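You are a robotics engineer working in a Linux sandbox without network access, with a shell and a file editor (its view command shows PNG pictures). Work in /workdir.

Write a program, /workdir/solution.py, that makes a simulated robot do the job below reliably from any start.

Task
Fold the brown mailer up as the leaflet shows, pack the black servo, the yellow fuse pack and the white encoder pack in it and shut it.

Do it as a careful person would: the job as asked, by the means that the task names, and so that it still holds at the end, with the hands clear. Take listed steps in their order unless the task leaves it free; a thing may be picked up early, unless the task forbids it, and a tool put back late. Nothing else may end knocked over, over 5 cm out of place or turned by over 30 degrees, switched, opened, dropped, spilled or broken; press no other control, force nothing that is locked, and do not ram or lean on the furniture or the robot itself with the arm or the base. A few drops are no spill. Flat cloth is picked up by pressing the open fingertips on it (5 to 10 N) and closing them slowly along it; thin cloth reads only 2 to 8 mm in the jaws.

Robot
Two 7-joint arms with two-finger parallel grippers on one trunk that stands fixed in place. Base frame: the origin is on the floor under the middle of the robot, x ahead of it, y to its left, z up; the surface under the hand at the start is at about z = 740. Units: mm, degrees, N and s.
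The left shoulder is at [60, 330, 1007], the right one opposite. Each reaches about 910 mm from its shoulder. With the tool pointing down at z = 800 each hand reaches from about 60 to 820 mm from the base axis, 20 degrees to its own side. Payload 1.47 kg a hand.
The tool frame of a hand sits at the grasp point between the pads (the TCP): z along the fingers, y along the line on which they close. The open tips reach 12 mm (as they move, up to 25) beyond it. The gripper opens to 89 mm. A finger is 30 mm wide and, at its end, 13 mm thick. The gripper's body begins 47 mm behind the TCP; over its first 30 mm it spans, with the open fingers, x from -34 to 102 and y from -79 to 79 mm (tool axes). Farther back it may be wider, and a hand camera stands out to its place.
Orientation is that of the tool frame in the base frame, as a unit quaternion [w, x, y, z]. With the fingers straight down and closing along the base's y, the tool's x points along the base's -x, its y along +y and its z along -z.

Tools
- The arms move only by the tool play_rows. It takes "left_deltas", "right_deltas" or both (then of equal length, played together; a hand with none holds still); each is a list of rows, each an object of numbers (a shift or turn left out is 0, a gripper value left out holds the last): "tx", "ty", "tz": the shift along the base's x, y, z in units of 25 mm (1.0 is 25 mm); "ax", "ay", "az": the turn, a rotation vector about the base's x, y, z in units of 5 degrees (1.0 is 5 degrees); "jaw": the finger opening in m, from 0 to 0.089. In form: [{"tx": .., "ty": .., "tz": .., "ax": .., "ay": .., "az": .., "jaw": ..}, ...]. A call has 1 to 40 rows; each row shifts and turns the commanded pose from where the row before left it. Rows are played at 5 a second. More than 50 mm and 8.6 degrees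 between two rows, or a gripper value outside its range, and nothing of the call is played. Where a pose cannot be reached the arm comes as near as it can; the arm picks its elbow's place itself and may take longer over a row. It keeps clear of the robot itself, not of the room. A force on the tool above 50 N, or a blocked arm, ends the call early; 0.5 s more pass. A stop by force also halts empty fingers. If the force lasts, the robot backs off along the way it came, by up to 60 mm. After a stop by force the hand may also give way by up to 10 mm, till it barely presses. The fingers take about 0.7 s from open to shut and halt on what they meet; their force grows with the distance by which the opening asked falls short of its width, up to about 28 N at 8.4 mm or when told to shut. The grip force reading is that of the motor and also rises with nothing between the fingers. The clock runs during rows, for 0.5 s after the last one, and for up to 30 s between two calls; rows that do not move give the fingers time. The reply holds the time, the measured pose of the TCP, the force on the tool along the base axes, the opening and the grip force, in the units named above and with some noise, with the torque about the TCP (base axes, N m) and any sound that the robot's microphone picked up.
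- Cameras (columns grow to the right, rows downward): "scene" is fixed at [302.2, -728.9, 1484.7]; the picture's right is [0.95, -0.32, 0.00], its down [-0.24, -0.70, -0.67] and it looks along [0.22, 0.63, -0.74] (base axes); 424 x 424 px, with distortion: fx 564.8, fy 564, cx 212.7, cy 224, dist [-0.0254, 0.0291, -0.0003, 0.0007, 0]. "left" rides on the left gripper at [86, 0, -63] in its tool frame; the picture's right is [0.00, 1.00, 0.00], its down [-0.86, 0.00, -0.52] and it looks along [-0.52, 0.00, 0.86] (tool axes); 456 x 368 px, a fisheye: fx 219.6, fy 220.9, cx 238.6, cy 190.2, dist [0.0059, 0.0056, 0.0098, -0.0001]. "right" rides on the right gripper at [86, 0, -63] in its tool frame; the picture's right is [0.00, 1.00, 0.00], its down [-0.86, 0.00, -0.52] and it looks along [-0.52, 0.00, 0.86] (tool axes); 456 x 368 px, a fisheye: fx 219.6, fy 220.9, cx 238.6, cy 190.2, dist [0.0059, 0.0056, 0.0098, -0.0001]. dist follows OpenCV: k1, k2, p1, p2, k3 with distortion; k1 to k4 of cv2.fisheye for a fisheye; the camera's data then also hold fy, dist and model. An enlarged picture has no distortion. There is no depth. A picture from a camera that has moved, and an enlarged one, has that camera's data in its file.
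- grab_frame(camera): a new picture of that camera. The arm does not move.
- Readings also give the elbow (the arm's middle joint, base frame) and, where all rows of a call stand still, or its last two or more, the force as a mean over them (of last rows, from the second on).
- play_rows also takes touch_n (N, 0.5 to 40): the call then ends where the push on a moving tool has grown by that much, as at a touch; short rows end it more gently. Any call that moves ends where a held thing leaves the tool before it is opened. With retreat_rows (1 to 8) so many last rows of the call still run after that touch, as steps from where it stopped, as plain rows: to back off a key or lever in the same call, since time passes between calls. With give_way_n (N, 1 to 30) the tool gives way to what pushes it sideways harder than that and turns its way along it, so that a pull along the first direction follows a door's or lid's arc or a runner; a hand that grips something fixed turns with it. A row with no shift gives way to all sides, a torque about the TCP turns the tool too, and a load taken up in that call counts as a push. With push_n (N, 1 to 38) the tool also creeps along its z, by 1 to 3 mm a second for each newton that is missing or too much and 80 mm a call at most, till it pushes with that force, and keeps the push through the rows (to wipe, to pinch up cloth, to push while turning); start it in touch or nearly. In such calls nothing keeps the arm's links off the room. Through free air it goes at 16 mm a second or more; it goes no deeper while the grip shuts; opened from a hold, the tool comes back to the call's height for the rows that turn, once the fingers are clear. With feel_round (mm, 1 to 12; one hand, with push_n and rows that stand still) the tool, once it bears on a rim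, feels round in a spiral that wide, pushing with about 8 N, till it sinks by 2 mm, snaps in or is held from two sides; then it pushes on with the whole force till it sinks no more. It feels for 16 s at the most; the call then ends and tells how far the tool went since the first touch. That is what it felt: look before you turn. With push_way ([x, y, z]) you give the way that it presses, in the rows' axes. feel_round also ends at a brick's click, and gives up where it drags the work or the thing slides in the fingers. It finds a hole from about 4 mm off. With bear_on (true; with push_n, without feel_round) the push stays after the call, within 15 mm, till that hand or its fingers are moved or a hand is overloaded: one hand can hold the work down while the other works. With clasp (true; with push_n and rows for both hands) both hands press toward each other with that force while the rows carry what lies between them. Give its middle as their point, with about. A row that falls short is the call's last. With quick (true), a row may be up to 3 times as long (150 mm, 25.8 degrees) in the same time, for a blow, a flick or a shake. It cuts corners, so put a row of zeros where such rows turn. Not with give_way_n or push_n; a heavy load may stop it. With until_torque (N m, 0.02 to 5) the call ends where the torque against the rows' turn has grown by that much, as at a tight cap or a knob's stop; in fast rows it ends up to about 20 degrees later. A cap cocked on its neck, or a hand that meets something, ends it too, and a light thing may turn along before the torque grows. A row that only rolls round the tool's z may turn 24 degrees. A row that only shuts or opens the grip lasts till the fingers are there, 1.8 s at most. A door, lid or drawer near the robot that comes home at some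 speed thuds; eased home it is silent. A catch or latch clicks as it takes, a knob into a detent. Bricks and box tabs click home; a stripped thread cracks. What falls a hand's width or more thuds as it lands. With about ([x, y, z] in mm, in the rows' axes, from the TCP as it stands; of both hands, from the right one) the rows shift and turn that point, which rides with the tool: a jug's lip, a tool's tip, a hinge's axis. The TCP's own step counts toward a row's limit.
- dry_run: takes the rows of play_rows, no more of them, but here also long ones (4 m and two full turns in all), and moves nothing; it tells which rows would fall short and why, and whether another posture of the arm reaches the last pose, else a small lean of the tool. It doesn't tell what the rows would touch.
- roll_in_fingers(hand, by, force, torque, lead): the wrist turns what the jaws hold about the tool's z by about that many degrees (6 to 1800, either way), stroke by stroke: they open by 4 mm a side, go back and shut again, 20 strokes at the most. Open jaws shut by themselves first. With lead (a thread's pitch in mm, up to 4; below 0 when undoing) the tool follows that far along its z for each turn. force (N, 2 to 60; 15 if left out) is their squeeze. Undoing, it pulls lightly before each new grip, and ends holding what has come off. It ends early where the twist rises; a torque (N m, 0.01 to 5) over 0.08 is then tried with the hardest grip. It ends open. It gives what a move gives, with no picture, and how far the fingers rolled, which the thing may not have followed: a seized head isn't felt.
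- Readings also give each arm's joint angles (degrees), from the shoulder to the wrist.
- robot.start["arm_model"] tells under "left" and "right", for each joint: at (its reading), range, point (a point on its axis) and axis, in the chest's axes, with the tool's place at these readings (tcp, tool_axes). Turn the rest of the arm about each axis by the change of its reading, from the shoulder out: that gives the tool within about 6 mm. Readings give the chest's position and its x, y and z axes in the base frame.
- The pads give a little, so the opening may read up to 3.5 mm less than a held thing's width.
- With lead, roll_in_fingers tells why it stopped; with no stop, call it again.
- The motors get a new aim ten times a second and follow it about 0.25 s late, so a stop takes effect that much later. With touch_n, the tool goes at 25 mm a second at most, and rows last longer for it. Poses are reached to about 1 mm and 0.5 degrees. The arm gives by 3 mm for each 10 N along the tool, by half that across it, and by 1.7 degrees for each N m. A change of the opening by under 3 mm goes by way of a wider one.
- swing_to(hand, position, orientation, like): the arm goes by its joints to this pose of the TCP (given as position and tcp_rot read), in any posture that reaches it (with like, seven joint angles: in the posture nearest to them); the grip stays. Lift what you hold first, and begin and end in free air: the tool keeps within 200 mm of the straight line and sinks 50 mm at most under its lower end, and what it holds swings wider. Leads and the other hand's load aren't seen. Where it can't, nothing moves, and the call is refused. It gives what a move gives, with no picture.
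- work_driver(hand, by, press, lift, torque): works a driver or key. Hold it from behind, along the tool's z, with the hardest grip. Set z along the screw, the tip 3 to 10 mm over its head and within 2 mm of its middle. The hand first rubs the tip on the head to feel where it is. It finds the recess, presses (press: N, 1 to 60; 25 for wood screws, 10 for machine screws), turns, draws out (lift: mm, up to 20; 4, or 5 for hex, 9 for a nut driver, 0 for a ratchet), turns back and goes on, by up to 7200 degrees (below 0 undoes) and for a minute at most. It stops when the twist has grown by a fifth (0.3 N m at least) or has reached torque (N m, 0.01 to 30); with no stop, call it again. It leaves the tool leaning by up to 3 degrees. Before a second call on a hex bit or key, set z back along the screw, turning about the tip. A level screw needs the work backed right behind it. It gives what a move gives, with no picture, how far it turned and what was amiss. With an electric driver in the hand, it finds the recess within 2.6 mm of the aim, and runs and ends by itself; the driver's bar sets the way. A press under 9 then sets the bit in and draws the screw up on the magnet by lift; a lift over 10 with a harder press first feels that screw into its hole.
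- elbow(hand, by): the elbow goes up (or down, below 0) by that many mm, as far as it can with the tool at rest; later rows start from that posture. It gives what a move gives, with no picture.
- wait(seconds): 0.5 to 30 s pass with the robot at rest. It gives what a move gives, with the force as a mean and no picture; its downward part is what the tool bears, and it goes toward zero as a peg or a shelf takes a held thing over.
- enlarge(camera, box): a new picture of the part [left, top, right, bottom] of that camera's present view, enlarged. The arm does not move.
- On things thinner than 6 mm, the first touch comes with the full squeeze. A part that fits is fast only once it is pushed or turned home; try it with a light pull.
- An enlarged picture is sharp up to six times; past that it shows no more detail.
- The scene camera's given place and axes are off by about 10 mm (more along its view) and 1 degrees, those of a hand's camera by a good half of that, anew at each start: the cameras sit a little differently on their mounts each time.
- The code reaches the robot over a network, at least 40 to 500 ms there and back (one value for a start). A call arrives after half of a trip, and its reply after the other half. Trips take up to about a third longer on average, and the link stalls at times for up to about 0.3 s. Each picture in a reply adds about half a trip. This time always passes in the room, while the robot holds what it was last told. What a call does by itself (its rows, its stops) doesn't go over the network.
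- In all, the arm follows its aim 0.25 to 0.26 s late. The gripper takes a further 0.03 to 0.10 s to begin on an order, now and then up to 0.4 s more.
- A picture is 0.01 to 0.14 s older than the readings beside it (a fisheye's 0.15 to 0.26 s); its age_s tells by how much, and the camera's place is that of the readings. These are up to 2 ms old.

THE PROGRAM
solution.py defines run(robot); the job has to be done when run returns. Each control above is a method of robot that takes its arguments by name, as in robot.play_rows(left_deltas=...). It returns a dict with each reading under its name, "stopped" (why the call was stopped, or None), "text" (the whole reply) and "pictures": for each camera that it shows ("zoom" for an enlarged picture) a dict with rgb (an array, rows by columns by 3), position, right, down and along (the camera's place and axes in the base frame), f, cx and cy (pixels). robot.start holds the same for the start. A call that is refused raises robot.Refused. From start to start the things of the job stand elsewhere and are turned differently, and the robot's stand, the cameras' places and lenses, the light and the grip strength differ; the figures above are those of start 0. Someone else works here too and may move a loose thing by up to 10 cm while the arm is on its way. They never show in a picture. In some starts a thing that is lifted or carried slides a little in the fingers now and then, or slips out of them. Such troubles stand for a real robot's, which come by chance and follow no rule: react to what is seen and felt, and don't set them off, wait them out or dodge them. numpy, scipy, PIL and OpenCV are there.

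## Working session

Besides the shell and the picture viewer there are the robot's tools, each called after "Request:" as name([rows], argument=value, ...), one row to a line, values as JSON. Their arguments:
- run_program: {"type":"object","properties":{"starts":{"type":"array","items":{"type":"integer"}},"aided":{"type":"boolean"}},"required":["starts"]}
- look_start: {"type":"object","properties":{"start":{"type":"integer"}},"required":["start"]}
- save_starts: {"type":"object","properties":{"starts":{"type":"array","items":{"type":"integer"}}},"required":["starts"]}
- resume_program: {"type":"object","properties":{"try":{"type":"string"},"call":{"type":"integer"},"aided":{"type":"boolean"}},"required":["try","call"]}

Start 0 reads:
clock: 0.0
left_position: [440.9, 140.6, 993.0]
left_tcp_rot: [0.0, 0.0, 1.0, 0.0]
left_contact_force: [0.6, 0.6, -0.1]
left_wrist_torque: [0.03, 0.0, 0.01]
left_gripper_width: 88.8
left_grasp_force: 0.0
left_joint angles: [67.1, -12.0, -37.8, 122.6, -8.0, 67.2, -147.0]
left_elbow: [81.4, 361.6, 1304.4]
right_position: [474.4, -245.2, 975.3]
right_tcp_rot: [0.0, 0.0, 1.0, 0.0]
right_contact_force: [0.6, -0.2, -0.4]
right_wrist_torque: [-0.04, 0.0, -0.04]
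right_gripper_width: 89.0
right_grasp_force: 0.1
right_joint angles: [76.6, -18.9, -59.3, 124.8, -17.7, 66.2, -153.9]
right_elbow: [89.9, -405.6, 1291.0]
chest position: [-0.0, -0.1, 1007.0]
chest axes: [[1.0, -0.0002, 0.0], [0.0002, 1.0, 0.0], [0.0, 0.0, 1.0]]
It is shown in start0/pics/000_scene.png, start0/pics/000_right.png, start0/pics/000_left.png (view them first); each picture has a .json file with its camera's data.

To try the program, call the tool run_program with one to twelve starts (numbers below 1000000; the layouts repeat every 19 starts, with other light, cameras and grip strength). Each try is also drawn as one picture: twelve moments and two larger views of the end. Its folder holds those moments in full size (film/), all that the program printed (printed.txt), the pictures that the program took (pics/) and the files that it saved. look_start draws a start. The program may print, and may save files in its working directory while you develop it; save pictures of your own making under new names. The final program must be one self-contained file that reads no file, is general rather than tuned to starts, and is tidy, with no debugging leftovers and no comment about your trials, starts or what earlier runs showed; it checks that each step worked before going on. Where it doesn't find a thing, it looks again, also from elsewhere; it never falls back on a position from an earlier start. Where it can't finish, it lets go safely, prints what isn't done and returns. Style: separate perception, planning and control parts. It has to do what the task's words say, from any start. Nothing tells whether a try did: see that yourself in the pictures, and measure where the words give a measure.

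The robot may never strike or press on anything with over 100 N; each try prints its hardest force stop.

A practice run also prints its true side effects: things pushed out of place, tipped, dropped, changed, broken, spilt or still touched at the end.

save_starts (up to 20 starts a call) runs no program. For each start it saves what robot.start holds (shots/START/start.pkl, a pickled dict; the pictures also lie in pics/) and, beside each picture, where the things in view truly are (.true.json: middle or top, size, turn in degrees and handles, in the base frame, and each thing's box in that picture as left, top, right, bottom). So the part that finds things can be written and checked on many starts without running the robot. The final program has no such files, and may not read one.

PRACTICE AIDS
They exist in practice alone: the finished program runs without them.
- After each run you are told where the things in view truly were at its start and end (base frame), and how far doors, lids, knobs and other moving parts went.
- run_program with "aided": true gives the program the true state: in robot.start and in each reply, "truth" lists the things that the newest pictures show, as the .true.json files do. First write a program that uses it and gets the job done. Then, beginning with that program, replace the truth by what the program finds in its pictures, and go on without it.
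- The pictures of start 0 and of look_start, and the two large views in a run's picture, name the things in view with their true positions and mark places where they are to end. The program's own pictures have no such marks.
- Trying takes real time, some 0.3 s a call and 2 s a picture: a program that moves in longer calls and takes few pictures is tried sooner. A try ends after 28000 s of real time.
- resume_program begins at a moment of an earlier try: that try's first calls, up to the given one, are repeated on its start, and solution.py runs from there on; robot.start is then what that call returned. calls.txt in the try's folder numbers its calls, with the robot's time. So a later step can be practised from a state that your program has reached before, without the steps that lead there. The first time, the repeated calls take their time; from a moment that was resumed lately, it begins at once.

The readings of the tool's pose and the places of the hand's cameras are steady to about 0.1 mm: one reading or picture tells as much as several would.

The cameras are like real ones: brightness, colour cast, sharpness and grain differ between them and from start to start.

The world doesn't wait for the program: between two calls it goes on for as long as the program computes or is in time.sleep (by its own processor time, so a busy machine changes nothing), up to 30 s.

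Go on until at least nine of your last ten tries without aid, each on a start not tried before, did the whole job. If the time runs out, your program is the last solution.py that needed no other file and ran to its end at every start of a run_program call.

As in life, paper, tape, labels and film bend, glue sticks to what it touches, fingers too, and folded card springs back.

```bash
cd /workdir; ls -laR . | head -50; for f in start0/pics/*.json; do echo $f; cat $f; echo; done; nproc; free -g; python3 -V
```

```text
.:
total 16
drwxr-xr-x  4 agent agent 4096 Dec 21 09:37 .
drwxr-xr-x 22 root  root  4096 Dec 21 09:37 ..
drwxr-xr-x  2 agent agent 4096 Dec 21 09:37 pics
drwxr-xr-x  3 agent agent 4096 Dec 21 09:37 start0

./pics:
total 8
drwxr-xr-x 2 agent agent 4096 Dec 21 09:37 .
drwxr-xr-x 4 agent agent 4096 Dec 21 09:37 ..

./start0:
total 12
drwxr-xr-x 3 agent agent 4096 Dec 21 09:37 .
drwxr-xr-x 4 agent agent 4096 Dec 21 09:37 ..
drwxr-xr-x 2 agent agent 4096 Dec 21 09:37 pics

./start0/pics:
total 688
drwxr-xr-x 2 agent agent   4096 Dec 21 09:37 .
drwxr-xr-x 3 agent agent   4096 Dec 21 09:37 ..
-rw-r--r-- 1 agent agent    271 Jan  1  1970 000_left.json
-rw-r--r-- 1 agent agent 219751 Jan  1  1970 000_left.png
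-rw-r--r-- 1 agent agent    272 Jan  1  1970 000_right.json
-rw-r--r-- 1 agent agent 218902 Jan  1  1970 000_right.png
-rw-r--r-- 1 agent agent    276 Jan  1  1970 000_scene.json
-rw-r--r-- 1 agent agent 239130 Jan  1  1970 000_scene.png
start0/pics/000_left.json
{"position": [355.3, 140.3, 1056.1], "right": [0.0012, 1.0, -0.0008], "down": [0.8558, -0.0006, 0.5173], "along": [0.5173, -0.0013, -0.8558], "f": 219.6, "cx": 238.6, "cy": 190.2, "fy": 220.9, "dist": [0.0059, 0.0056, 0.0098, -0.0001], "model": "fisheye", "age_s": 0.215}
start0/pics/000_right.json
{"position": [389.9, -244.9, 1038.1], "right": [0.0008, 1.0, -0.0008], "down": [0.8557, -0.0002, 0.5174], "along": [0.5174, -0.0011, -0.8557], "f": 219.6, "cx": 238.6, "cy": 190.2, "fy": 220.9, "dist": [0.0059, 0.0056, 0.0098, -0.0001], "model": "fisheye", "age_s": 0.221}
start0/pics/000_scene.json
{"position": [302.2, -728.9, 1484.7], "right": [0.9458, -0.3248, 0.0], "down": [-0.2419, -0.7043, -0.6674], "along": [0.2168, 0.6312, -0.7447], "f": 564.8, "cx": 212.7, "cy": 224.0, "fy": 564.0, "dist": [-0.0254, 0.0291, -0.0003, 0.0007, 0], "model": "radial", "age_s": 0.079}
2
               total        used        free      shared  buff/cache   available
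Mem:               3           0           3           0           0           3
Swap:              0           0           0
Python 3.13.15
```

View /workdir/start0/pics/000_scene.png

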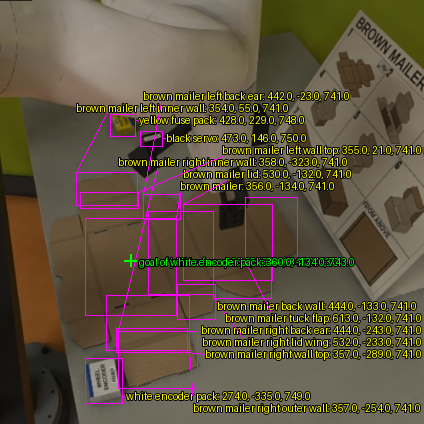

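View /workdir/start0/pics/000_right.png

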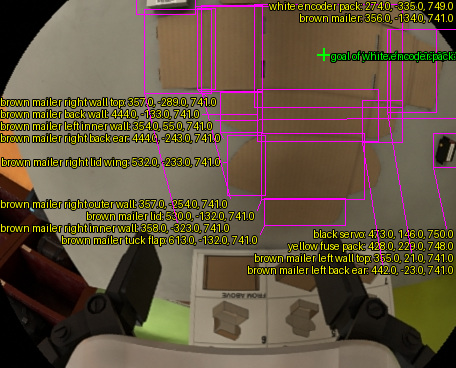

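View /workdir/start0/pics/000_left.png

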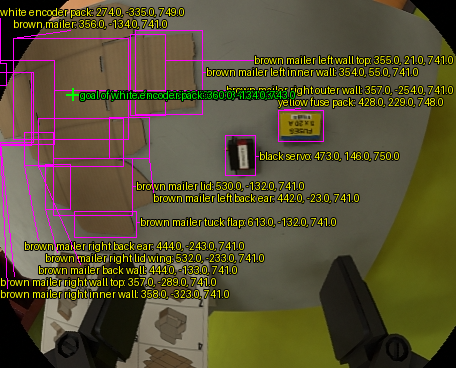

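Request:
save_starts(starts=[0,1,2,3,4,5,6,7,8,9,10,11,12,13,14,15,16,17,18])

```text
shots/0: start.pkl, pics/000_scene.true.json, pics/000_right.true.json, pics/000_left.true.json
shots/1: start.pkl, pics/000_scene.true.json, pics/000_right.true.json, pics/000_left.true.json
shots/2: start.pkl, pics/000_scene.true.json, pics/000_right.true.json, pics/000_left.true.json
shots/3: start.pkl, pics/000_scene.true.json, pics/000_right.true.json, pics/000_left.true.json
shots/4: start.pkl, pics/000_scene.true.json, pics/000_right.true.json, pics/000_left.true.json
shots/5: start.pkl, pics/000_scene.true.json, pics/000_right.true.json, pics/000_left.true.json
shots/6: start.pkl, pics/000_scene.true.json, pics/000_right.true.json, pics/000_left.true.json
shots/7: start.pkl, pics/000_scene.true.json, pics/000_right.true.json, pics/000_left.true.json
shots/8: start.pkl, pics/000_scene.true.json, pics/000_right.true.json, pics/000_left.true.json
shots/9: start.pkl, pics/000_scene.true.json, pics/000_right.true.json, pics/000_left.true.json
shots/10: start.pkl, pics/000_scene.true.json, pics/000_right.true.json, pics/000_left.true.json
shots/11: start.pkl, pics/000_scene.true.json, pics/000_right.true.json, pics/000_left.true.json
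shots/12: start.pkl, pics/000_scene.true.json, pics/000_right.true.json, pics/000_left.true.json
shots/13: start.pkl, pics/000_scene.true.json, pics/000_right.true.json, pics/000_left.true.json
shots/14: start.pkl, pics/000_scene.true.json, pics/000_right.true.json, pics/000_left.true.json
shots/15: start.pkl, pics/000_scene.true.json, pics/000_right.true.json, pics/000_left.true.json
shots/16: start.pkl, pics/000_scene.true.json, pics/000_right.true.json, pics/000_left.true.json
shots/17: start.pkl, pics/000_scene.true.json, pics/000_right.true.json, pics/000_left.true.json
shots/18: start.pkl, pics/000_scene.true.json, pics/000_right.true.json, pics/000_left.true.json
```

```bash
cd /workdir; ls -R shots | head -40; cat shots/0/pics/*.true.json | head -300; pip list 2>/dev/null
```

```text
shots:
0
1
10
11
12
13
14
15
16
17
18
2
3
4
5
6
7
8
9

shots/0:
pics
start.pkl

shots/0/pics:
000_left.json
000_left.png
000_left.true.json
000_right.json
000_right.png
000_right.true.json
000_scene.json
000_scene.png
000_scene.true.json

shots/1:
pics
start.pkl

{"time_s": 0.0, "things": [{"name": "brown mailer", "centre": [356.0, -134.0, 741.0], "size": [176.0, 113.0, 3.0], "yaw": -90.0, "tilt": 0, "foot_top_z": [740.0, 743.0], "box": [13, 38, 128, 139]}, {"name": "black servo", "centre": [473.0, 146.0, 750.0], "size": [54.0, 40.0, 20.0], "yaw": -175.0, "tilt": 0, "foot_top_z": [740.0, 760.0], "box": [225, 135, 255, 175]}, {"name": "brown mailer inside", "top": [360.0, -134.0, 743.0], "size": [132.0, 86.0], "yaw": -90.0}, {"name": "yellow fuse pack", "centre": [428.0, 229.0, 748.0], "size": [56.0, 36.0, 17.0], "yaw": -87.0, "tilt": 0, "foot_top_z": [740.0, 757.0], "box": [278, 110, 323, 141]}, {"name": "white encoder pack", "centre": [274.0, -335.0, 749.0], "size": [52.0, 42.0, 19.0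], "yaw": 87.0, "tilt": 0, "foot_top_z": [740.0, 759.0], "box": [-7, 63, 6, 85]}, {"name": "brown mailer right back ear", "centre": [444.0, -243.0, 741.0], "handles": [[440.0, -262.0, 741.0]], "moves": "turns", "axis": [-1.0, -0.01, 0.0], "pivot": [445.0, -218.0, 741.0], "now": 0.0, "shut_open": [90.0, 0.0], "box": [24, 132, 53, 165]}, {"name": "brown mailer right lid wing", "centre": [532.0, -233.0, 741.0], "handles": [[543.0, -255.0, 741.0]], "moves": "turns", "axis": [-1.0, -0.01, 0.0], "pivot": [529.0, -209.0, 741.0], "now": 0.0, "shut_open": [90.0, 0.0], "box": [45, 164, 70, 209]}, {"name": "brown mailer back wall", "centre": [444.0, -133.0, 741.0], "moves": "turns", "axis": [0.01, -1.0, 0.0], "pivot": [412.0, -133.0, 741.0], "now": -0.0, "shut_open": [90.0, 0.0], "box": [38, 118, 123, 166]}, {"name": "brown mailer right outer wall", "centre": [357.0, -254.0, 741.0], "moves": "turns", "axis": [-1.0, -0.01, 0.0], "pivot": [357.0, -222.0, 741.0], "now": -0.0, "shut_open": [90.0, 0.0], "box": [-5, 60, 54, 144]}, {"name": "brown mailer right wall top", "centre": [357.0, -289.0, 741.0], "moves": "turns", "axis": [-1.0, -0.01, 0.0], "pivot": [357.0, -285.0, 741.0], "now": 0.0, "shut_open": [90.0, 0.0], "box": [-5, 72, 33, 142]}, {"name": "brown mailer lid", "centre": [530.0, -132.0, 741.0], "moves": "turns", "axis": [0.01, -1.0, 0.0], "pivot": [475.0, -133.0, 741.0], "now": -0.0, "shut_open": [90.0, 0.0], "box": [53, 158, 132, 215]}, {"name": "brown mailer right inner wall", "centre": [358.0, -323.0, 741.0], "handles": [[358.0, -346.0, 741.0]], "moves": "turns", "axis": [-1.0, -0.01, 0.0], "pivot": [357.0, -292.0, 741.0], "now": 0.0, "shut_open": [90.0, 0.0], "box": [-17, 72, 31, 145]}, {"name": "brown mailer left inner wall", "centre": [354.0, 55.0, 741.0], "handles": [[354.0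, 79.0, 741.0]], "moves": "turns", "axis": [1.0, 0.01, 0.0], "pivot": [355.0, 24.0, 741.0], "now": 0.0, "shut_open": [90.0, 0.0], "box": [135, 30, 202, 114]}, {"name": "brown mailer left wall top", "centre": [355.0, 21.0, 741.0], "moves": "turns", "axis": [1.0, 0.01, 0.0], "pivot": [355.0, 18.0, 741.0], "now": 0.0, "shut_open": [90.0, 0.0], "box": [130, 34, 165, 115]}, {"name": "brown mailer tuck flap", "centre": [613.0, -132.0, 741.0], "handles": [[633.0, -131.0, 741.0]], "moves": "turns", "axis": [0.01, -1.0, 0.0], "pivot": [585.0, -132.0, 741.0], "now": -0.0, "shut_open": [90.0, 0.0], "box": [74, 211, 136, 237]}, {"name": "brown mailer left back ear", "centre": [442.0, -23.0, 741.0], "handles": [[438.0, -4.0, 741.0]], "moves": "turns", "axis": [1.0, 0.01, 0.0], "pivot": [444.0, -48.0, 741.0], "now": 0.0, "shut_open": [90.0, 0.0], "box": [109, 117, 149, 158]}]}{"time_s": 0.0, "things": [{"name": "brown mailer", "centre": [356.0, -134.0, 741.0], "size": [176.0, 113.0, 3.0], "yaw": -90.0, "tilt": 0, "foot_top_z": [740.0, 743.0], "box": [254, 4, 402, 107]}, {"name": "black servo", "centre": [473.0, 146.0, 750.0], "size": [54.0, 40.0, 20.0], "yaw": -175.0, "tilt": 0, "foot_top_z": [740.0, 760.0], "box": [433, 133, 459, 167]}, {"name": "brown mailer inside", "top": [360.0, -134.0, 743.0], "size": [132.0, 86.0], "yaw": -90.0}, {"name": "yellow fuse pack", "centre": [428.0, 229.0, 748.0], "size": [56.0, 36.0, 17.0], "yaw": -87.0, "tilt": 0, "foot_top_z": [740.0, 757.0], "box": [459, 119, 488, 147]}, {"name": "white encoder pack", "centre": [274.0, -335.0, 749.0], "size": [52.0, 42.0, 19.0], "yaw": 87.0, "tilt": 0, "foot_top_z": [740.0, 759.0], "box": [136, -31, 195, 14]}, {"name": "brown mailer right back ear", "centre": [444.0, -243.0, 741.0], "handles": [[440.0, -262.0, 741.0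]], "moves": "turns", "axis": [-1.0, -0.01, 0.0], "pivot": [445.0, -218.0, 741.0], "now": 0.0, "shut_open": [90.0, 0.0], "box": [220, 92, 262, 132]}, {"name": "brown mailer right lid wing", "centre": [532.0, -233.0, 741.0], "handles": [[543.0, -255.0, 741.0]], "moves": "turns", "axis": [-1.0, -0.01, 0.0], "pivot": [529.0, -209.0, 741.0], "now": 0.0, "shut_open": [90.0, 0.0], "box": [227, 135, 265, 195]}, {"name": "brown mailer back wall", "centre": [444.0, -133.0, 741.0], "moves": "turns", "axis": [0.01, -1.0, 0.0], "pivot": [412.0, -133.0, 741.0], "now": -0.0, "shut_open": [90.0, 0.0], "box": [257, 89, 378, 141]}, {"name": "brown mailer right outer wall", "centre": [357.0, -254.0, 741.0], "moves": "turns", "axis": [-1.0, -0.01, 0.0], "pivot": [357.0, -222.0, 741.0], "now": -0.0, "shut_open": [90.0, 0.0], "box": [201, 5, 262, 91]}, {"name": "brown mailer right wall top", "centre": [357.0, -289.0, 741.0], "moves": "turns", "axis": [-1.0, -0.01, 0.0], "pivot": [357.0, -285.0, 741.0], "now": 0.0, "shut_open": [90.0, 0.0], "box": [197, 8, 215, 89]}, {"name": "brown mailer lid", "centre": [530.0, -132.0, 741.0], "moves": "turns", "axis": [0.01, -1.0, 0.0], "pivot": [475.0, -133.0, 741.0], "now": -0.0, "shut_open": [90.0, 0.0], "box": [261, 133, 364, 199]}, {"name": "brown mailer right inner wall", "centre": [358.0, -323.0, 741.0], "handles": [[358.0, -346.0, 741.0]], "moves": "turns", "axis": [-1.0, -0.01, 0.0], "pivot": [357.0, -292.0, 741.0], "now": 0.0, "shut_open": [90.0, 0.0], "box": [144, 9, 211, 93]}, {"name": "brown mailer left inner wall", "centre": [354.0, 55.0, 741.0], "handles": [[354.0, 79.0, 741.0]], "moves": "turns", "axis": [1.0, 0.01, 0.0], "pivot": [355.0, 24.0, 741.0], "now": 0.0, "shut_open": [90.0, 0.0], "box": [390, 29, 459, 118]}, {"name": "brown mailer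 left wall top", "centre": [355.0, 21.0, 741.0], "moves": "turns", "axis": [1.0, 0.01, 0.0], "pivot": [355.0, 18.0, 741.0], "now": 0.0, "shut_open": [90.0, 0.0], "box": [387, 29, 436, 112]}, {"name": "brown mailer tuck flap", "centre": [613.0, -132.0, 741.0], "handles": [[633.0, -131.0, 741.0]], "moves": "turns", "axis": [0.01, -1.0, 0.0], "pivot": [585.0, -132.0, 741.0], "now": -0.0, "shut_open": [90.0, 0.0], "box": [264, 198, 345, 225]}, {"name": "brown mailer left back ear", "centre": [442.0, -23.0, 741.0], "handles": [[438.0, -4.0, 741.0]], "moves": "turns", "axis": [1.0, 0.01, 0.0], "pivot": [444.0, -48.0, 741.0], "now": 0.0, "shut_open": [90.0, 0.0], "box": [362, 100, 402, 142]}]}{"time_s": 0.0, "things": [{"name": "brown mailer", "centre": [356.0, -134.0, 741.0], "size": [176.0, 113.0, 3.0], "yaw": -90.0, "tilt": 0, "foot_top_z": [740.0, 743.0], "box": [85, 218, 176, 315]}, {"name": "black servo", "centre": [473.0, 146.0, 750.0], "size": [54.0, 40.0, 20.0], "yaw": -175.0, "tilt": 0, "foot_top_z": [740.0, 760.0], "box": [140, 131, 162, 146]}, {"name": "brown mailer inside", "top": [360.0, -134.0, 743.0], "size": [132.0, 86.0], "yaw": -90.0}, {"name": "yellow fuse pack", "centre": [428.0, 229.0, 748.0], "size": [56.0, 36.0, 17.0], "yaw": -87.0, "tilt": 0, "foot_top_z": [740.0, 757.0], "box": [110, 114, 135, 136]}, {"name": "white encoder pack", "centre": [274.0, -335.0, 749.0], "size": [52.0, 42.0, 19.0], "yaw": 87.0, "tilt": 0, "foot_top_z": [740.0, 759.0], "box": [85, 358, 122, 403]}, {"name": "brown mailer right back ear", "centre": [444.0, -243.0, 741.0], "handles": [[440.0, -262.0, 741.0]], "moves": "turns", "axis": [-1.0, -0.01, 0.0], "pivot": [445.0, -218.0, 741.0], "now": 0.0, "shut_open": [90.0, 0.0], "box": [177, 284, 215, 319]}, {"name": "brown mailer right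 lid wing", "centre": [532.0, -233.0, 741.0], "handles": [[543.0, -255.0, 741.0]], "moves": "turns", "axis": [-1.0, -0.01, 0.0], "pivot": [529.0, -209.0, 741.0], "now": 0.0, "shut_open": [90.0, 0.0], "box": [213, 263, 271, 298]}, {"name": "brown mailer back wall", "centre": [444.0, -133.0, 741.0], "moves": "turns", "axis": [0.01, -1.0, 0.0], "pivot": [412.0, -133.0, 741.0], "now": -0.0, "shut_open": [90.0, 0.0], "box": [148, 211, 213, 294]}, {"name": "brown mailer right outer wall", "centre": [357.0, -254.0, 741.0], "moves": "turns", "axis": [-1.0, -0.01, 0.0], "pivot": [357.0, -222.0, 741.0], "now": -0.0, "shut_open": [90.0, 0.0], "box": [106, 295, 189, 350]}, {"name": "brown mailer right wall top", "centre": [357.0, -289.0, 741.0], "moves": "turns", "axis": [-1.0, -0.01, 0.0], "pivot": [357.0, -285.0, 741.0], "now": 0.0, "shut_open": [90.0, 0.0], "box": [116, 328, 187, 352]}, {"name": "brown mailer lid", "centre": [530.0, -132.0, 741.0], "moves": "turns", "axis": [0.01, -1.0, 0.0], "pivot": [475.0, -133.0, 741.0], "now": -0.0, "shut_open": [90.0, 0.0], "box": [183, 204, 272, 280]}, {"name": "brown mailer right inner wall", "centre": [358.0, -323.0, 741.0], "handles": [[358.0, -346.0, 741.0]], "moves": "turns", "axis": [-1.0, -0.01, 0.0], "pivot": [357.0, -292.0, 741.0], "now": 0.0, "shut_open": [90.0, 0.0], "box": [118, 331, 197, 388]}, {"name": "brown mailer left inner wall", "centre": [354.0, 55.0, 741.0], "handles": [[354.0, 79.0, 741.0]], "moves": "turns", "axis": [1.0, 0.01, 0.0], "pivot": [355.0, 24.0, 741.0], "now": 0.0, "shut_open": [90.0, 0.0], "box": [76, 172, 137, 205]}, {"name": "brown mailer left wall top", "centre": [355.0, 21.0, 741.0], "moves": "turns", "axis": [1.0, 0.01, 0.0], "pivot": [355.0, 18.0, 741.0], "now": 0.0, "shut_open": [90.0, 0.0], "box":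 [80, 192, 138, 208]}, {"name": "brown mailer tuck flap", "centre": [613.0, -132.0, 741.0], "handles": [[633.0, -131.0, 741.0]], "moves": "turns", "axis": [0.01, -1.0, 0.0], "pivot": [585.0, -132.0, 741.0], "now": -0.0, "shut_open": [90.0, 0.0], "box": [245, 197, 297, 261]}, {"name": "brown mailer left back ear", "centre": [442.0, -23.0, 741.0], "handles": [[438.0, -4.0, 741.0]], "moves": "turns", "axis": [1.0, 0.01, 0.0], "pivot": [444.0, -48.0, 741.0], "now": 0.0, "shut_open": [90.0, 0.0], "box": [143, 194, 180, 219]}]}
```

```bash
cd /workdir; mkdir -p tools tmp; cat > tools/summ.py <<'E'
import json,glob,pickle,numpy as np
from PIL import Image
for s in range(19):
    T={}
    for c in ['scene','left','right']:
        for t in json.load(open(f'shots/{s}/pics/000_{c}.true.json'))['things']:
            T[t['name']]=t
    st=pickle.load(open(f'shots/{s}/start.pkl','rb'))
    print(s, st['left_position'],st['right_position'],st['chest position'])
    for n,t in T.items():
        if 'size' in t: print('   ',n,t.get('centre',t.get('top')),t['size'],t['yaw'])
    if s==0: print(st.keys())
    print('   ',sorted(n[13:] for n in T if 'size' not in T[n]))
ims=[Image.open(f'shots/{s}/pics/000_scene.png') for s in range(19)]
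for k in range(0,19,12):
    W=Image.new('RGB',(424*4,424*3))
    for i,im in enumerate(ims[k:k+12]): W.paste(im,((i%4)*424,(i//4)*424))
    W.save(f'tmp/scenes{k}.png')
E
python3 tools/summ.py; python3 -c "
import pickle
st=pickle.load(open('shots/0/start.pkl','rb'))
print(st['text']); print(st['arm_model'])"
```

```text
0 [440.9, 140.6, 993.0] [474.4, -245.2, 975.3] [-0.0, -0.1, 1007.0]
    brown mailer [356.0, -134.0, 741.0] [176.0, 113.0, 3.0] -90.0
    black servo [473.0, 146.0, 750.0] [54.0, 40.0, 20.0] -175.0
    brown mailer inside [360.0, -134.0, 743.0] [132.0, 86.0] -90.0
    yellow fuse pack [428.0, 229.0, 748.0] [56.0, 36.0, 17.0] -87.0
    white encoder pack [274.0, -335.0, 749.0] [52.0, 42.0, 19.0] 87.0
dict_keys(['stopped', 'text', 'clock', 'left_position', 'left_tcp_rot', 'left_contact_force', 'left_wrist_torque', 'left_gripper_width', 'left_grasp_force', 'left_joint angles', 'left_elbow', 'right_position', 'right_tcp_rot', 'right_contact_force', 'right_wrist_torque', 'right_gripper_width', 'right_grasp_force', 'right_joint angles', 'right_elbow', 'chest position', 'chest axes', 'pictures', 'arm_model'])
    ['back wall', 'left back ear', 'left inner wall', 'left wall top', 'lid', 'right back ear', 'right inner wall', 'right lid wing', 'right outer wall', 'right wall top', 'tuck flap']
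1 [404.2, 225.3, 1063.9] [437.0, -152.3, 1021.1] [0.1, 0.1, 1007.1]
    brown mailer [542.0, -58.0, 741.0] [176.0, 113.0, 3.0] -60.0
    black servo [568.0, 365.0, 750.0] [54.0, 40.0, 20.0] -113.0
    brown mailer inside [546.0, -56.0, 743.0] [132.0, 86.0] -60.0
    yellow fuse pack [611.0, 239.0, 748.0] [56.0, 36.0, 17.0] 115.0
    white encoder pack [464.0, -270.0, 749.0] [52.0, 42.0, 19.0] -50.0
    ['back wall', 'front wall', 'left front ear', 'left inner wall', 'left outer wall', 'left wall top', 'right back ear', 'right front ear', 'right inner wall', 'right outer wall', 'right wall top']
2 [482.8, 394.3, 983.9] [444.5, -128.1, 992.4] [0.1, 0.1, 1007.2]
    brown mailer [370.0, 71.0, 741.0] [176.0, 113.0, 3.0] -95.0
    black servo [630.0, 319.0, 750.0] [54.0, 40.0, 20.0] 90.0
    brown mailer inside [374.0, 71.0, 743.0] [132.0, 86.0] -95.0
    yellow fuse pack [548.0, 302.0, 748.0] [56.0, 36.0, 17.0] 38.0
    white encoder pack [505.0, -306.0, 749.0] [52.0, 42.0, 19.0] -89.0
    ['back wall', 'left back ear', 'left inner wall', 'left wall top', 'lid', 'right back ear', 'right front ear', 'right inner wall', 'right lid wing', 'right outer wall', 'right wall top']
3 [446.8, 121.0, 989.5] [406.0, -222.1, 1035.3] [0.1, 0.0, 1007.2]
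    brown mailer [464.0, -23.0, 741.0] [176.0, 113.0, 3.0] -121.0
    black servo [431.0, 192.0, 750.0] [54.0, 40.0, 20.0] 79.0
    brown mailer inside [467.0, -25.0, 743.0] [132.0, 86.0] -121.0
    yellow fuse pack [533.0, 248.0, 748.0] [56.0, 36.0, 17.0] -68.0
    white encoder pack [472.0, -480.0, 749.0] [52.0, 42.0, 19.0] 12.0
    ['back wall', 'front wall', 'left back ear', 'left front ear', 'left inner wall', 'left outer wall', 'left wall top', 'right back ear', 'right inner wall', 'right outer wall', 'right wall top']
4 [428.5, 175.0, 1056.8] [438.5, -148.1, 1039.4] [-0.1, -0.1, 1007.0]
    brown mailer [559.0, -42.0, 741.0] [176.0, 113.0, 3.0] -124.0
    black servo [548.0, 271.0, 750.0] [54.0, 40.0, 20.0] 51.0
    brown mailer inside [562.0, -44.0, 743.0] [132.0, 86.0] -124.0
    yellow fuse pack [459.0, 298.0, 748.0] [56.0, 36.0, 17.0] 174.0
    white encoder pack [555.0, -302.0, 749.0] [52.0, 42.0, 19.0] 59.0
    ['back wall', 'front wall', 'left front ear', 'left outer wall', 'left wall top', 'right back ear', 'right front ear', 'right inner wall', 'right lid wing', 'right outer wall', 'right wall top']
5 [379.7, 95.3, 1061.8] [424.9, -255.5, 1017.0] [-0.3, 0.0, 1007.2]
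    brown mailer [486.0, -107.0, 741.0] [176.0, 113.0, 3.0] -77.0
    black servo [406.0, 130.0, 750.0] [54.0, 40.0, 20.0] -164.0
    brown mailer inside [490.0, -106.0, 743.0] [132.0, 86.0] -77.0
    yellow fuse pack [581.0, 128.0, 748.0] [56.0, 36.0, 17.0] 176.0
    white encoder pack [612.0, -467.0, 749.0] [52.0, 42.0, 19.0] 2.0
    ['back wall', 'front wall', 'left front ear', 'left inner wall', 'left outer wall', 'left wall top', 'right back ear', 'right front ear', 'right inner wall', 'right outer wall', 'right wall top']
6 [432.7, 163.7, 1028.7] [420.8, -192.3, 1041.7] [-0.1, 0.0, 1007.1]
    brown mailer [514.0, -12.0, 741.0] [176.0, 113.0, 3.0] -101.0
    black servo [710.0, 186.0, 750.0] [54.0, 40.0, 20.0] -64.0
    brown mailer inside [518.0, -13.0, 743.0] [132.0, 86.0] -101.0
    yellow fuse pack [465.0, 246.0, 748.0] [56.0, 36.0, 17.0] 150.0
    white encoder pack [621.0, -316.0, 749.0] [52.0, 42.0, 19.0] -107.0
    ['front wall', 'left back ear', 'left front ear', 'left inner wall', 'left outer wall', 'left wall top', 'right back ear', 'right front ear', 'right inner wall', 'right outer wall', 'right wall top']
7 [455.0, 222.5, 1024.1] [559.8, -298.8, 1011.9] [0.1, 0.0, 1007.1]
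    brown mailer [554.0, -49.0, 741.0] [176.0, 113.0, 3.0] -102.0
    black servo [540.0, 223.0, 750.0] [54.0, 40.0, 20.0] -98.0
    brown mailer inside [558.0, -50.0, 743.0] [132.0, 86.0] -102.0
    yellow fuse pack [662.0, 222.0, 748.0] [56.0, 36.0, 17.0] 168.0
    white encoder pack [507.0, -340.0, 749.0] [52.0, 42.0, 19.0] -96.0
    ['back wall', 'left front ear', 'left inner wall', 'left outer wall', 'left wall top', 'right back ear', 'right front ear', 'right inner wall', 'right lid wing', 'right outer wall', 'right wall top']
8 [396.8, 546.8, 1068.5] [393.5, -243.4, 1070.3] [0.1, 0.1, 1007.2]
    brown mailer [518.0, -137.0, 741.0] [176.0, 113.0, 3.0] -65.0
    black servo [680.0, 66.0, 751.0] [54.0, 40.0, 20.0] 44.0
    brown mailer inside [522.0, -135.0, 743.0] [132.0, 86.0] -65.0
    yellow fuse pack [745.0, 184.0, 748.0] [56.0, 36.0, 17.0] 179.0
    white encoder pack [541.0, -477.0, 749.0] [52.0, 42.0, 19.0] 97.0
    ['back wall', 'front wall', 'left front ear', 'left inner wall', 'left outer wall', 'left wall top', 'right back ear', 'right front ear', 'right inner wall', 'right outer wall', 'right wall top']
9 [445.3, 125.5, 989.5] [424.9, -183.6, 1023.7] [-0.0, -0.1, 1007.1]
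    brown mailer [539.0, -54.0, 741.0] [176.0, 113.0, 3.0] -90.0
    black servo [510.0, 264.0, 750.0] [54.0, 40.0, 20.0] 41.0
    brown mailer inside [543.0, -54.0, 743.0] [132.0, 86.0] -90.0
    yellow fuse pack [620.0, 228.0, 748.0] [56.0, 36.0, 17.0] 67.0
    white encoder pack [613.0, -462.0, 749.0] [52.0, 42.0, 19.0] -114.0
    ['front wall', 'left back ear', 'left front ear', 'left inner wall', 'left outer wall', 'left wall top', 'right back ear', 'right front ear', 'right inner wall', 'right outer wall', 'right wall top']
10 [412.4, 209.9, 1079.6] [482.2, -185.3, 974.0] [-0.0, -0.0, 1007.0]
    brown mailer [439.0, -20.0, 741.0] [176.0, 113.0, 3.0] -123.0
    black servo [621.0, 246.0, 750.0] [54.0, 40.0, 20.0] -92.0
    brown mailer inside [442.0, -22.0, 743.0] [132.0, 86.0] -123.0
    yellow fuse pack [558.0, 401.0, 748.0] [56.0, 36.0, 17.0] -103.0
    white encoder pack [457.0, -241.0, 749.0] [52.0, 42.0, 19.0] -17.0
    ['back wall', 'left back ear', 'left lid wing', 'lid', 'right back ear', 'right front ear', 'right inner wall', 'right lid wing', 'right outer wall', 'right wall top', 'tuck flap']
11 [504.8, 205.4, 974.8] [440.7, -141.8, 1055.9] [-0.1, 0.1, 1007.0]
    brown mailer [412.0, -31.0, 741.0] [176.0, 113.0, 3.0] -97.0
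    black servo [370.0, 215.0, 750.0] [54.0, 40.0, 20.0] 97.0
    brown mailer inside [416.0, -32.0, 743.0] [132.0, 86.0] -97.0
    yellow fuse pack [469.0, 246.0, 748.0] [56.0, 36.0, 17.0] 25.0
    white encoder pack [479.0, -317.0, 749.0] [52.0, 42.0, 19.0] 18.0
    ['back wall', 'left back ear', 'left front ear', 'left inner wall', 'left lid wing', 'left outer wall', 'left wall top', 'right back ear', 'right inner wall', 'right outer wall', 'right wall top']
12 [448.1, 115.8, 1019.1] [452.4, -293.3, 1039.4] [-0.2, 0.1, 1007.1]
    brown mailer [560.0, -87.0, 741.0] [176.0, 113.0, 3.0] -64.0
    black servo [602.0, 128.0, 750.0] [54.0, 40.0, 20.0] -3.0
    brown mailer inside [564.0, -86.0, 743.0] [132.0, 86.0] -64.0
    yellow fuse pack [512.0, 193.0, 748.0] [56.0, 36.0, 17.0] 55.0
    white encoder pack [553.0, -337.0, 749.0] [52.0, 42.0, 19.0] 104.0
    ['front wall', 'left back ear', 'left front ear', 'left inner wall', 'left lid wing', 'left outer wall', 'left wall top', 'right front ear', 'right inner wall', 'right outer wall', 'right wall top']
13 [392.7, 244.8, 1055.1] [451.8, -99.7, 1019.6] [0.1, -0.0, 1006.9]
    brown mailer [391.0, 11.0, 741.0] [176.0, 113.0, 3.0] -100.0
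    black servo [578.0, 263.0, 750.0] [54.0, 40.0, 20.0] -94.0
    brown mailer inside [395.0, 10.0, 743.0] [132.0, 86.0] -100.0
    yellow fuse pack [431.0, 362.0, 748.0] [56.0, 36.0, 17.0] 58.0
    white encoder pack [469.0, -353.0, 749.0] [52.0, 42.0, 19.0] 88.0
    ['back wall', 'left inner wall', 'left outer wall', 'left wall top', 'lid', 'right back ear', 'right front ear', 'right inner wall', 'right lid wing', 'right outer wall', 'right wall top']
14 [455.5, 82.4, 1022.8] [428.3, -331.3, 1051.4] [-0.2, 0.1, 1007.0]
    brown mailer [421.0, -145.0, 741.0] [176.0, 113.0, 3.0] -71.0
    black servo [416.0, 158.0, 750.0] [54.0, 40.0, 20.0] -179.0
    brown mailer inside [425.0, -143.0, 743.0] [132.0, 86.0] -71.0
    yellow fuse pack [335.0, 174.0, 748.0] [56.0, 36.0, 17.0] 59.0
    white encoder pack [438.0, -420.0, 749.0] [52.0, 42.0, 19.0] -81.0
    ['back wall', 'left back ear', 'left inner wall', 'left lid wing', 'left outer wall', 'left wall top', 'right back ear', 'right front ear', 'right inner wall', 'right outer wall', 'right wall top']
15 [446.5, 121.9, 1014.9] [441.2, -262.0, 1017.6] [-0.0, -0.0, 1007.0]
    brown mailer [501.0, -184.0, 741.0] [176.0, 113.0, 3.0] -61.0
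    black servo [593.0, 147.0, 750.0] [54.0, 40.0, 20.0] -179.0
    brown mailer inside [504.0, -182.0, 743.0] [132.0, 86.0] -61.0
    yellow fuse pack [769.0, 83.0, 748.0] [56.0, 36.0, 17.0] 81.0
    white encoder pack [490.0, -406.0, 749.0] [52.0, 42.0, 19.0] -22.0
    ['back wall', 'front wall', 'left back ear', 'left front ear', 'left inner wall', 'left outer wall', 'left wall top', 'right front ear', 'right inner wall', 'right outer wall', 'right wall top']
16 [414.4, 206.1, 1040.1] [424.1, -185.4, 1043.7] [-0.1, 0.1, 1007.0]
    brown mailer [470.0, -2.0, 741.0] [176.0, 113.0, 3.0] -73.0
    black servo [423.0, 255.0, 750.0] [54.0, 40.0, 20.0] -151.0
    brown mailer inside [474.0, -1.0, 743.0] [132.0, 86.0] -73.0
    yellow fuse pack [505.0, 242.0, 748.0] [56.0, 36.0, 17.0] 174.0
    white encoder pack [513.0, -372.0, 749.0] [52.0, 42.0, 19.0] 179.0
    ['front wall', 'left back ear', 'left front ear', 'left inner wall', 'left outer wall', 'left wall top', 'right back ear', 'right front ear', 'right inner wall', 'right outer wall', 'right wall top']
17 [427.4, 177.6, 1038.6] [428.6, -175.2, 1050.3] [-0.2, -0.0, 1007.1]
    brown mailer [549.0, 28.0, 741.0] [176.0, 113.0, 3.0] -75.0
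    black servo [609.0, 293.0, 750.0] [54.0, 40.0, 20.0] -54.0
    brown mailer inside [553.0, 29.0, 743.0] [132.0, 86.0] -75.0
    yellow fuse pack [627.0, 204.0, 748.0] [56.0, 36.0, 17.0] -6.0
    white encoder pack [585.0, -264.0, 749.0] [52.0, 42.0, 19.0] -19.0
    ['back wall', 'front wall', 'left back ear', 'left front ear', 'left inner wall', 'left outer wall', 'left wall top', 'right front ear', 'right inner wall', 'right outer wall', 'right wall top']
18 [378.9, 99.7, 1081.3] [478.0, -328.0, 1037.5] [-0.1, -0.2, 1006.9]
    brown mailer [527.0, -149.0, 741.0] [176.0, 113.0, 3.0] -127.0
    black servo [447.0, 171.0, 750.0] [54.0, 40.0, 20.0] 180.0
    brown mailer inside [530.0, -151.0, 743.0] [132.0, 86.0] -127.0
    yellow fuse pack [659.0, 92.0, 748.0] [56.0, 36.0, 17.0] 120.0
    white encoder pack [472.0, -446.0, 749.0] [52.0, 42.0, 19.0] 170.0
    ['back wall', 'front wall', 'left front ear', 'lid', 'right back ear', 'right front ear', 'right inner wall', 'right lid wing', 'right outer wall', 'right wall top', 'tuck flap']
clock: 0.0
left_position: [440.9, 140.6, 993.0]
left_tcp_rot: [0.0, 0.0, 1.0, 0.0]
left_contact_force: [0.6, 0.6, -0.1]
left_wrist_torque: [0.03, 0.0, 0.01]
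left_gripper_width: 88.8
left_grasp_force: 0.0
left_joint angles: [67.1, -12.0, -37.8, 122.6, -8.0, 67.2, -147.0]
left_elbow: [81.4, 361.6, 1304.4]
right_position: [474.4, -245.2, 975.3]
right_tcp_rot: [0.0, 0.0, 1.0, 0.0]
right_contact_force: [0.6, -0.2, -0.4]
right_wrist_torque: [-0.04, 0.0, -0.04]
right_gripper_width: 89.0
right_grasp_force: 0.1
right_joint angles: [76.6, -18.9, -59.3, 124.8, -17.7, 66.2, -153.9]
right_elbow: [89.9, -405.6, 1291.0]
chest position: [-0.0, -0.1, 1007.0]
chest axes: [[1.0, -0.0002, 0.0], [0.0002, 1.0, 0.0], [0.0, 0.0, 1.0]]
{'left': {'at': [67.15, -12.04, -37.84, 122.58, -7.97, 67.18, -146.98], 'range': [[-175.0, 175.0], [-116.0, 118.0], [-175.0, 175.0], [-3.0, 181.0], [-175.0, 175.0], [-95.0, 178.0], [-175.0, 175.0]], 'point': [[60.0, 330.0, 0.0], [60.0, 330.0, 0.0], [36.3, 386.3, 286.6], [81.7, 361.5, 295.2], [377.2, 182.1, 233.1], [377.2, 182.1, 233.1], [440.9, 140.7, 136.1]], 'axis': [[0.0, 0.0, -1.0], [0.9215, 0.3884, 0.0], [0.081, -0.1922, -0.978], [0.4948, 0.8596, -0.1279], [-0.7727, 0.5025, 0.3879], [0.5451, 0.8383, -0.0001], [0.0001, 0.0, 1.0]], 'slides': [False, False, False, False, False, False, False], 'tcp': [440.9, 140.7, -13.7], 'tool_axes': [[-1.0, 0.0002, 0.0001], [0.0002, 1.0, 0.0], [-0.0001, 0.0, -1.0]]}, 'right': {'at': [76.6, -18.91, -59.27, 124.82, -17.73, 66.17, -153.89], 'range': [[-175.0, 175.0], [-116.0, 118.0], [-175.0, 175.0], [-3.0, 181.0], [-175.0, 175.0], [-95.0, 178.0], [-175.0, 175.0]], 'point': [[60.0, -330.0, 0.0], [60.0, -330.0, 0.0], [38.0, -422.4, 277.2], [87.8, -408.1, 285.9], [406.3, -278.4, 215.0], [406.3, -278.4, 215.0], [474.5, -245.0, 118.0]], 'axis': [[0.0, 0.0, 1.0], [-0.9728, 0.2318, 0.0], [-0.0751, -0.3152, 0.946], [-0.3085, 0.9095, 0.2786], [0.8214, 0.4024, -0.4042], [-0.4399, 0.898, 0.0001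], [-0.0001, 0.0, -1.0]], 'slides': [False, False, False, False, False, False, False], 'tcp': [474.5, -245.0, -31.8], 'tool_axes': [[-1.0, 0.0002, 0.0002], [0.0002, 1.0, 0.0], [-0.0001, 0.0, -1.0]]}}
```

View /workdir/tmp/scenes0.png

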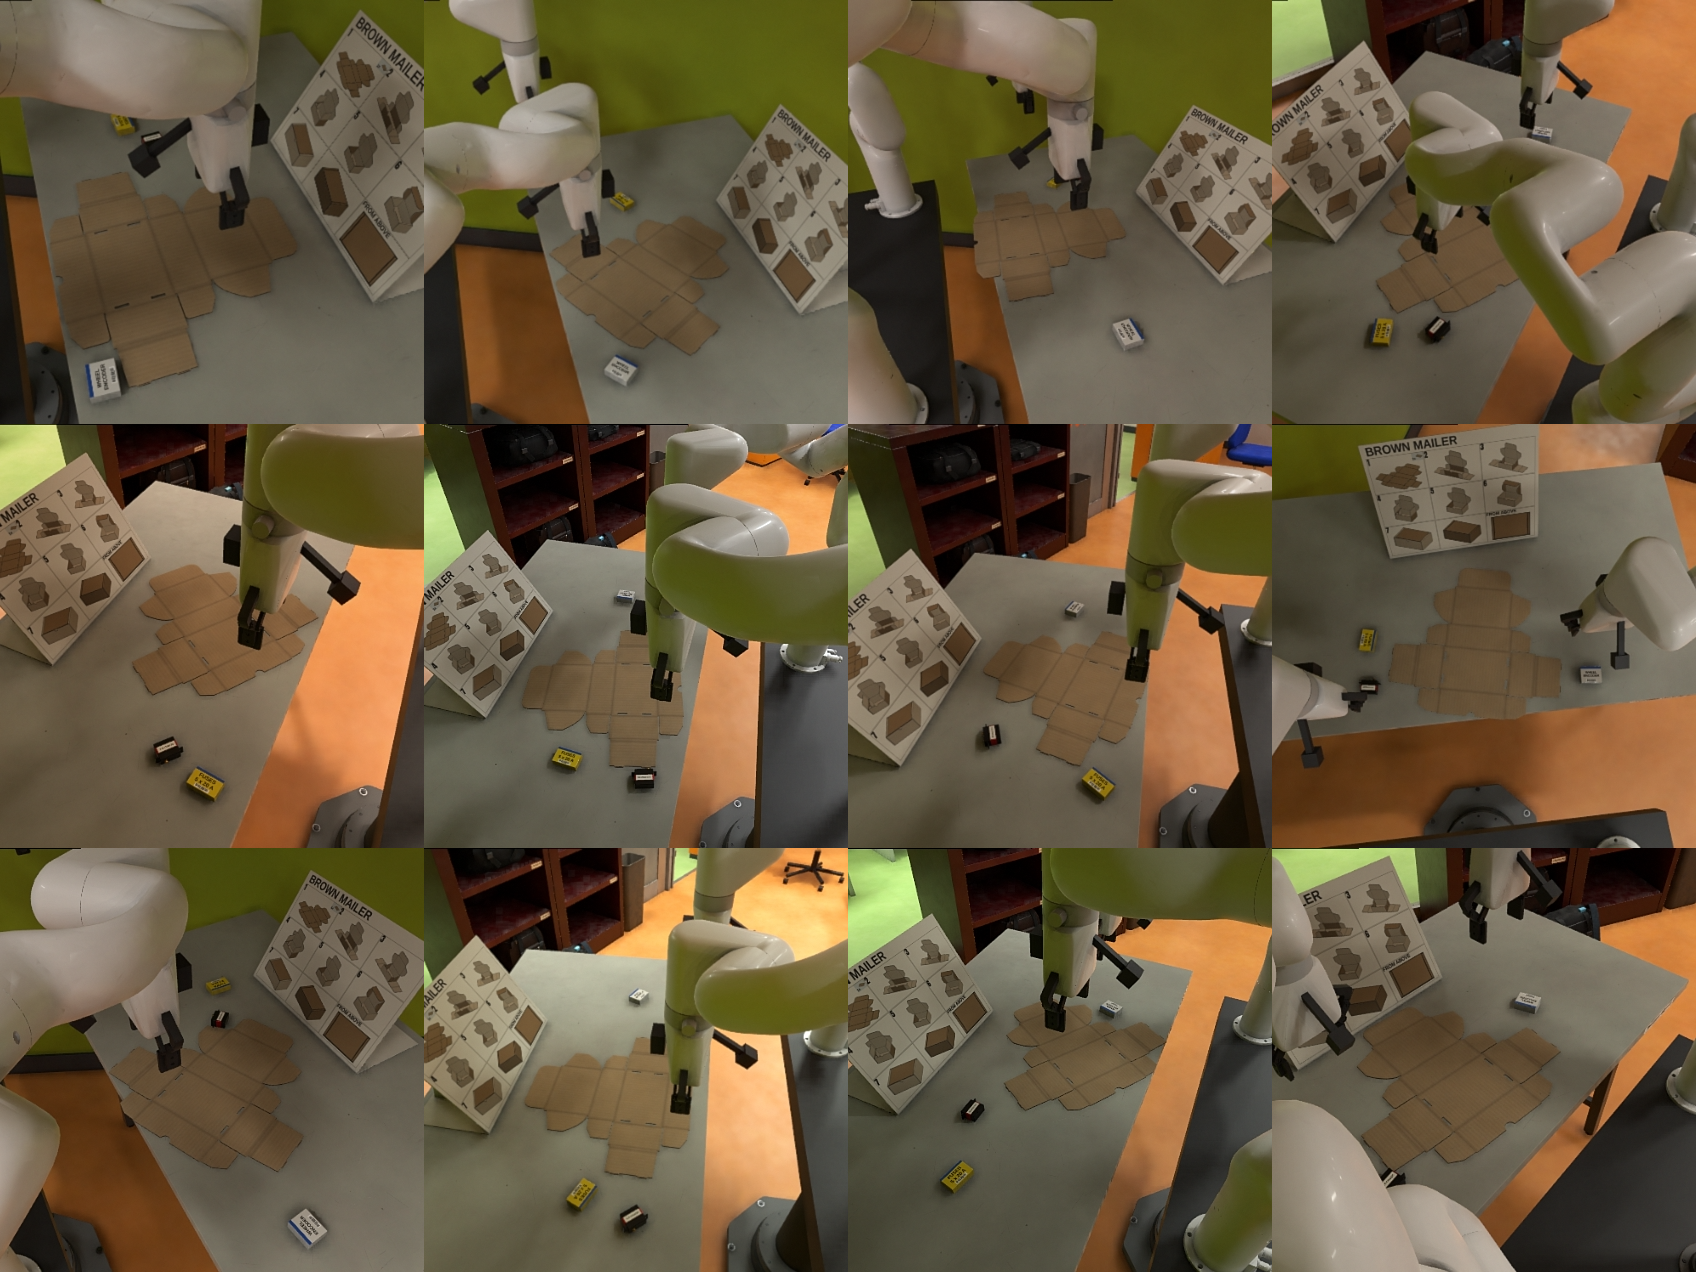

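```bash
cd /workdir; cat > solution.py <<'E'
import numpy as np
from PIL import Image
def run(robot):
    r=robot.enlarge(camera='scene',box=[80,0,280,140]); print(r.keys(), r['text']); print({k:(v if k!='rgb' else v.shape) for k,v in r['pictures']['zoom'].items()})
    for i in range(3):
        for j in range(3):
            x=90+j*56+ (2-i)*0; y=22+i*36
            r=robot.enlarge(camera='scene',box=[x,y-8,x+71,y+50])
    r=robot.enlarge(camera='scene',box=[110,130,300,310])
    r=robot.enlarge(camera='scene',box=[110,200,205,300])
    r=robot.enlarge(camera='scene',box=[205,200,300,300])
    r=robot.enlarge(camera='scene',box=[160,135,265,230])
E
```

```text
(no output)
```

Request:
run_program(starts=[7])

```text
start 7: the program ran to its end; ended at 6 s after 14 calls; force stops 0; side effects: none; picture: runs/002_start7/film.png
truly, at the start (base frame, mm): brown mailer middle [554.0, -49.0, 741.0], turned -102.0 degrees; black servo middle [540.0, 223.0, 750.0], turned -98.0 degrees; brown mailer inside top [558.0, -50.0, 743.0], turned -102.0 degrees; yellow fuse pack middle [662.0, 222.0, 748.0], turned 168.0 degrees; white encoder pack middle [507.0, -340.0, 749.0], turned -96.0 degrees; brown mailer right inner wall middle [515.0, -234.0, 741.0], turned to 0.0 degrees (shut 90.0, open 0.0); brown mailer right wall top middle [522.0, -201.0, 741.0], turned to 0.0 degrees (shut 90.0, open 0.0); brown mailer right outer wall middle [529.0, -166.0, 741.0], turned to -0.0 degrees (shut 90.0, open 0.0); brown mailer right back ear middle [616.0, -174.0, 741.0], turned to 0.0 degrees (shut 90.0, open 0.0); brown mailer left front ear middle [492.0, 76.0, 741.0], turned to -0.0 degrees (shut 90.0, open 0.0); brown mailer left inner wall middle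 [593.0, 136.0, 741.0], turned to 0.0 degrees (shut 90.0, open 0.0); brown mailer right lid wing middle [705.0, -183.0, 741.0], turned to 0.0 degrees (shut 90.0, open 0.0); brown mailer left wall top middle [586.0, 103.0, 741.0], turned to 0.0 degrees (shut 90.0, open 0.0); brown mailer right front ear middle [447.0, -139.0, 741.0], turned to -0.0 degrees (shut 90.0, open 0.0); brown mailer left outer wall middle [579.0, 68.0, 741.0], turned to -0.0 degrees (shut 90.0, open 0.0); brown mailer back wall middle [640.0, -67.0, 741.0], turned to -0.0 degrees (shut 90.0, open 0.0)
truly, at the end (base frame, mm): brown mailer middle [554.0, -49.0, 741.0], turned -102.0 degrees; black servo middle [540.0, 223.0, 750.0], turned -98.0 degrees; brown mailer inside top [558.0, -50.0, 743.0], turned -102.0 degrees; yellow fuse pack middle [662.0, 222.0, 748.0], turned 168.0 degrees; white encoder pack middle [507.0, -340.0, 749.0], turned -96.0 degrees; brown mailer right inner wall middle [515.0, -234.0, 741.0], turned to 0.0 degrees (shut 90.0, open 0.0); brown mailer right wall top middle [522.0, -201.0, 741.0], turned to 0.0 degrees (shut 90.0, open 0.0); brown mailer right outer wall middle [529.0, -166.0, 741.0], turned to -0.0 degrees (shut 90.0, open 0.0); brown mailer right back ear middle [616.0, -174.0, 741.0], turned to 0.0 degrees (shut 90.0, open 0.0); brown mailer left front ear middle [492.0, 76.0, 741.0], turned to -0.0 degrees (shut 90.0, open 0.0); brown mailer left inner wall middle [593.0, 136.0, 741.0], turned to 0.0 degrees (shut 90.0, open 0.0); brown mailer right lid wing middle [705.0, -183.0, 741.0], turned to 0.0 degrees (shut 90.0, open 0.0); brown mailer left wall top middle [586.0, 103.0, 741.0], turned to 0.0 degrees (shut 90.0, open 0.0); brown mailer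 right front ear middle [447.0, -139.0, 741.0], turned to -0.0 degrees (shut 90.0, open 0.0); brown mailer left outer wall middle [579.0, 68.0, 741.0], turned to -0.0 degrees (shut 90.0, open 0.0); brown mailer back wall middle [640.0, -67.0, 741.0], turned to -0.0 degrees (shut 90.0, open 0.0)
truly, parts that move: brown mailer right inner wall turns from 90 (shut) to 0 (open) degrees: 0 at the start, 0 to 0 on the way, 0 at the end; brown mailer right wall top turns from 90 (shut) to 0 (open) degrees: 0 at the start, 0 to 0 on the way, 0 at the end; brown mailer right outer wall turns from 90 (shut) to 0 (open) degrees: -0 at the start, -0 to -0 on the way, -0 at the end; brown mailer right back ear turns from 90 (shut) to 0 (open) degrees: 0 at the start, 0 to 0 on the way, 0 at the end; brown mailer left front ear turns from 90 (shut) to 0 (open) degrees: -0 at the start, -0 to -0 on the way, -0 at the end; brown mailer left inner wall turns from 90 (shut) to 0 (open) degrees: 0 at the start, 0 to 0 on the way, 0 at the end; brown mailer right lid wing turns from 90 (shut) to 0 (open) degrees: 0 at the start, 0 to 0 on the way, 0 at the end; brown mailer left wall top turns from 90 (shut) to 0 (open) degrees: 0 at the start, 0 to 0 on the way, 0 at the end
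dict_keys(['stopped', 'text', '2.11 times; it has an f, cx and cy of its own', 'pictures']) 2.11 times; it has an f, cx and cy of its own
{'position': array([ 343.7,  -58.3, 1767.4]), 'right': array([-0.1111, -0.9938,  0.    ]), 'down': array([-0.9604,  0.1074, -0.2571]), 'along': array([ 0.2555, -0.0286, -0.9664]), 'f': 858.8, 'cx': 281.5, 'cy': 475.0, 'age_s': 0.036, 'rgb': (424, 424, 3)}
```

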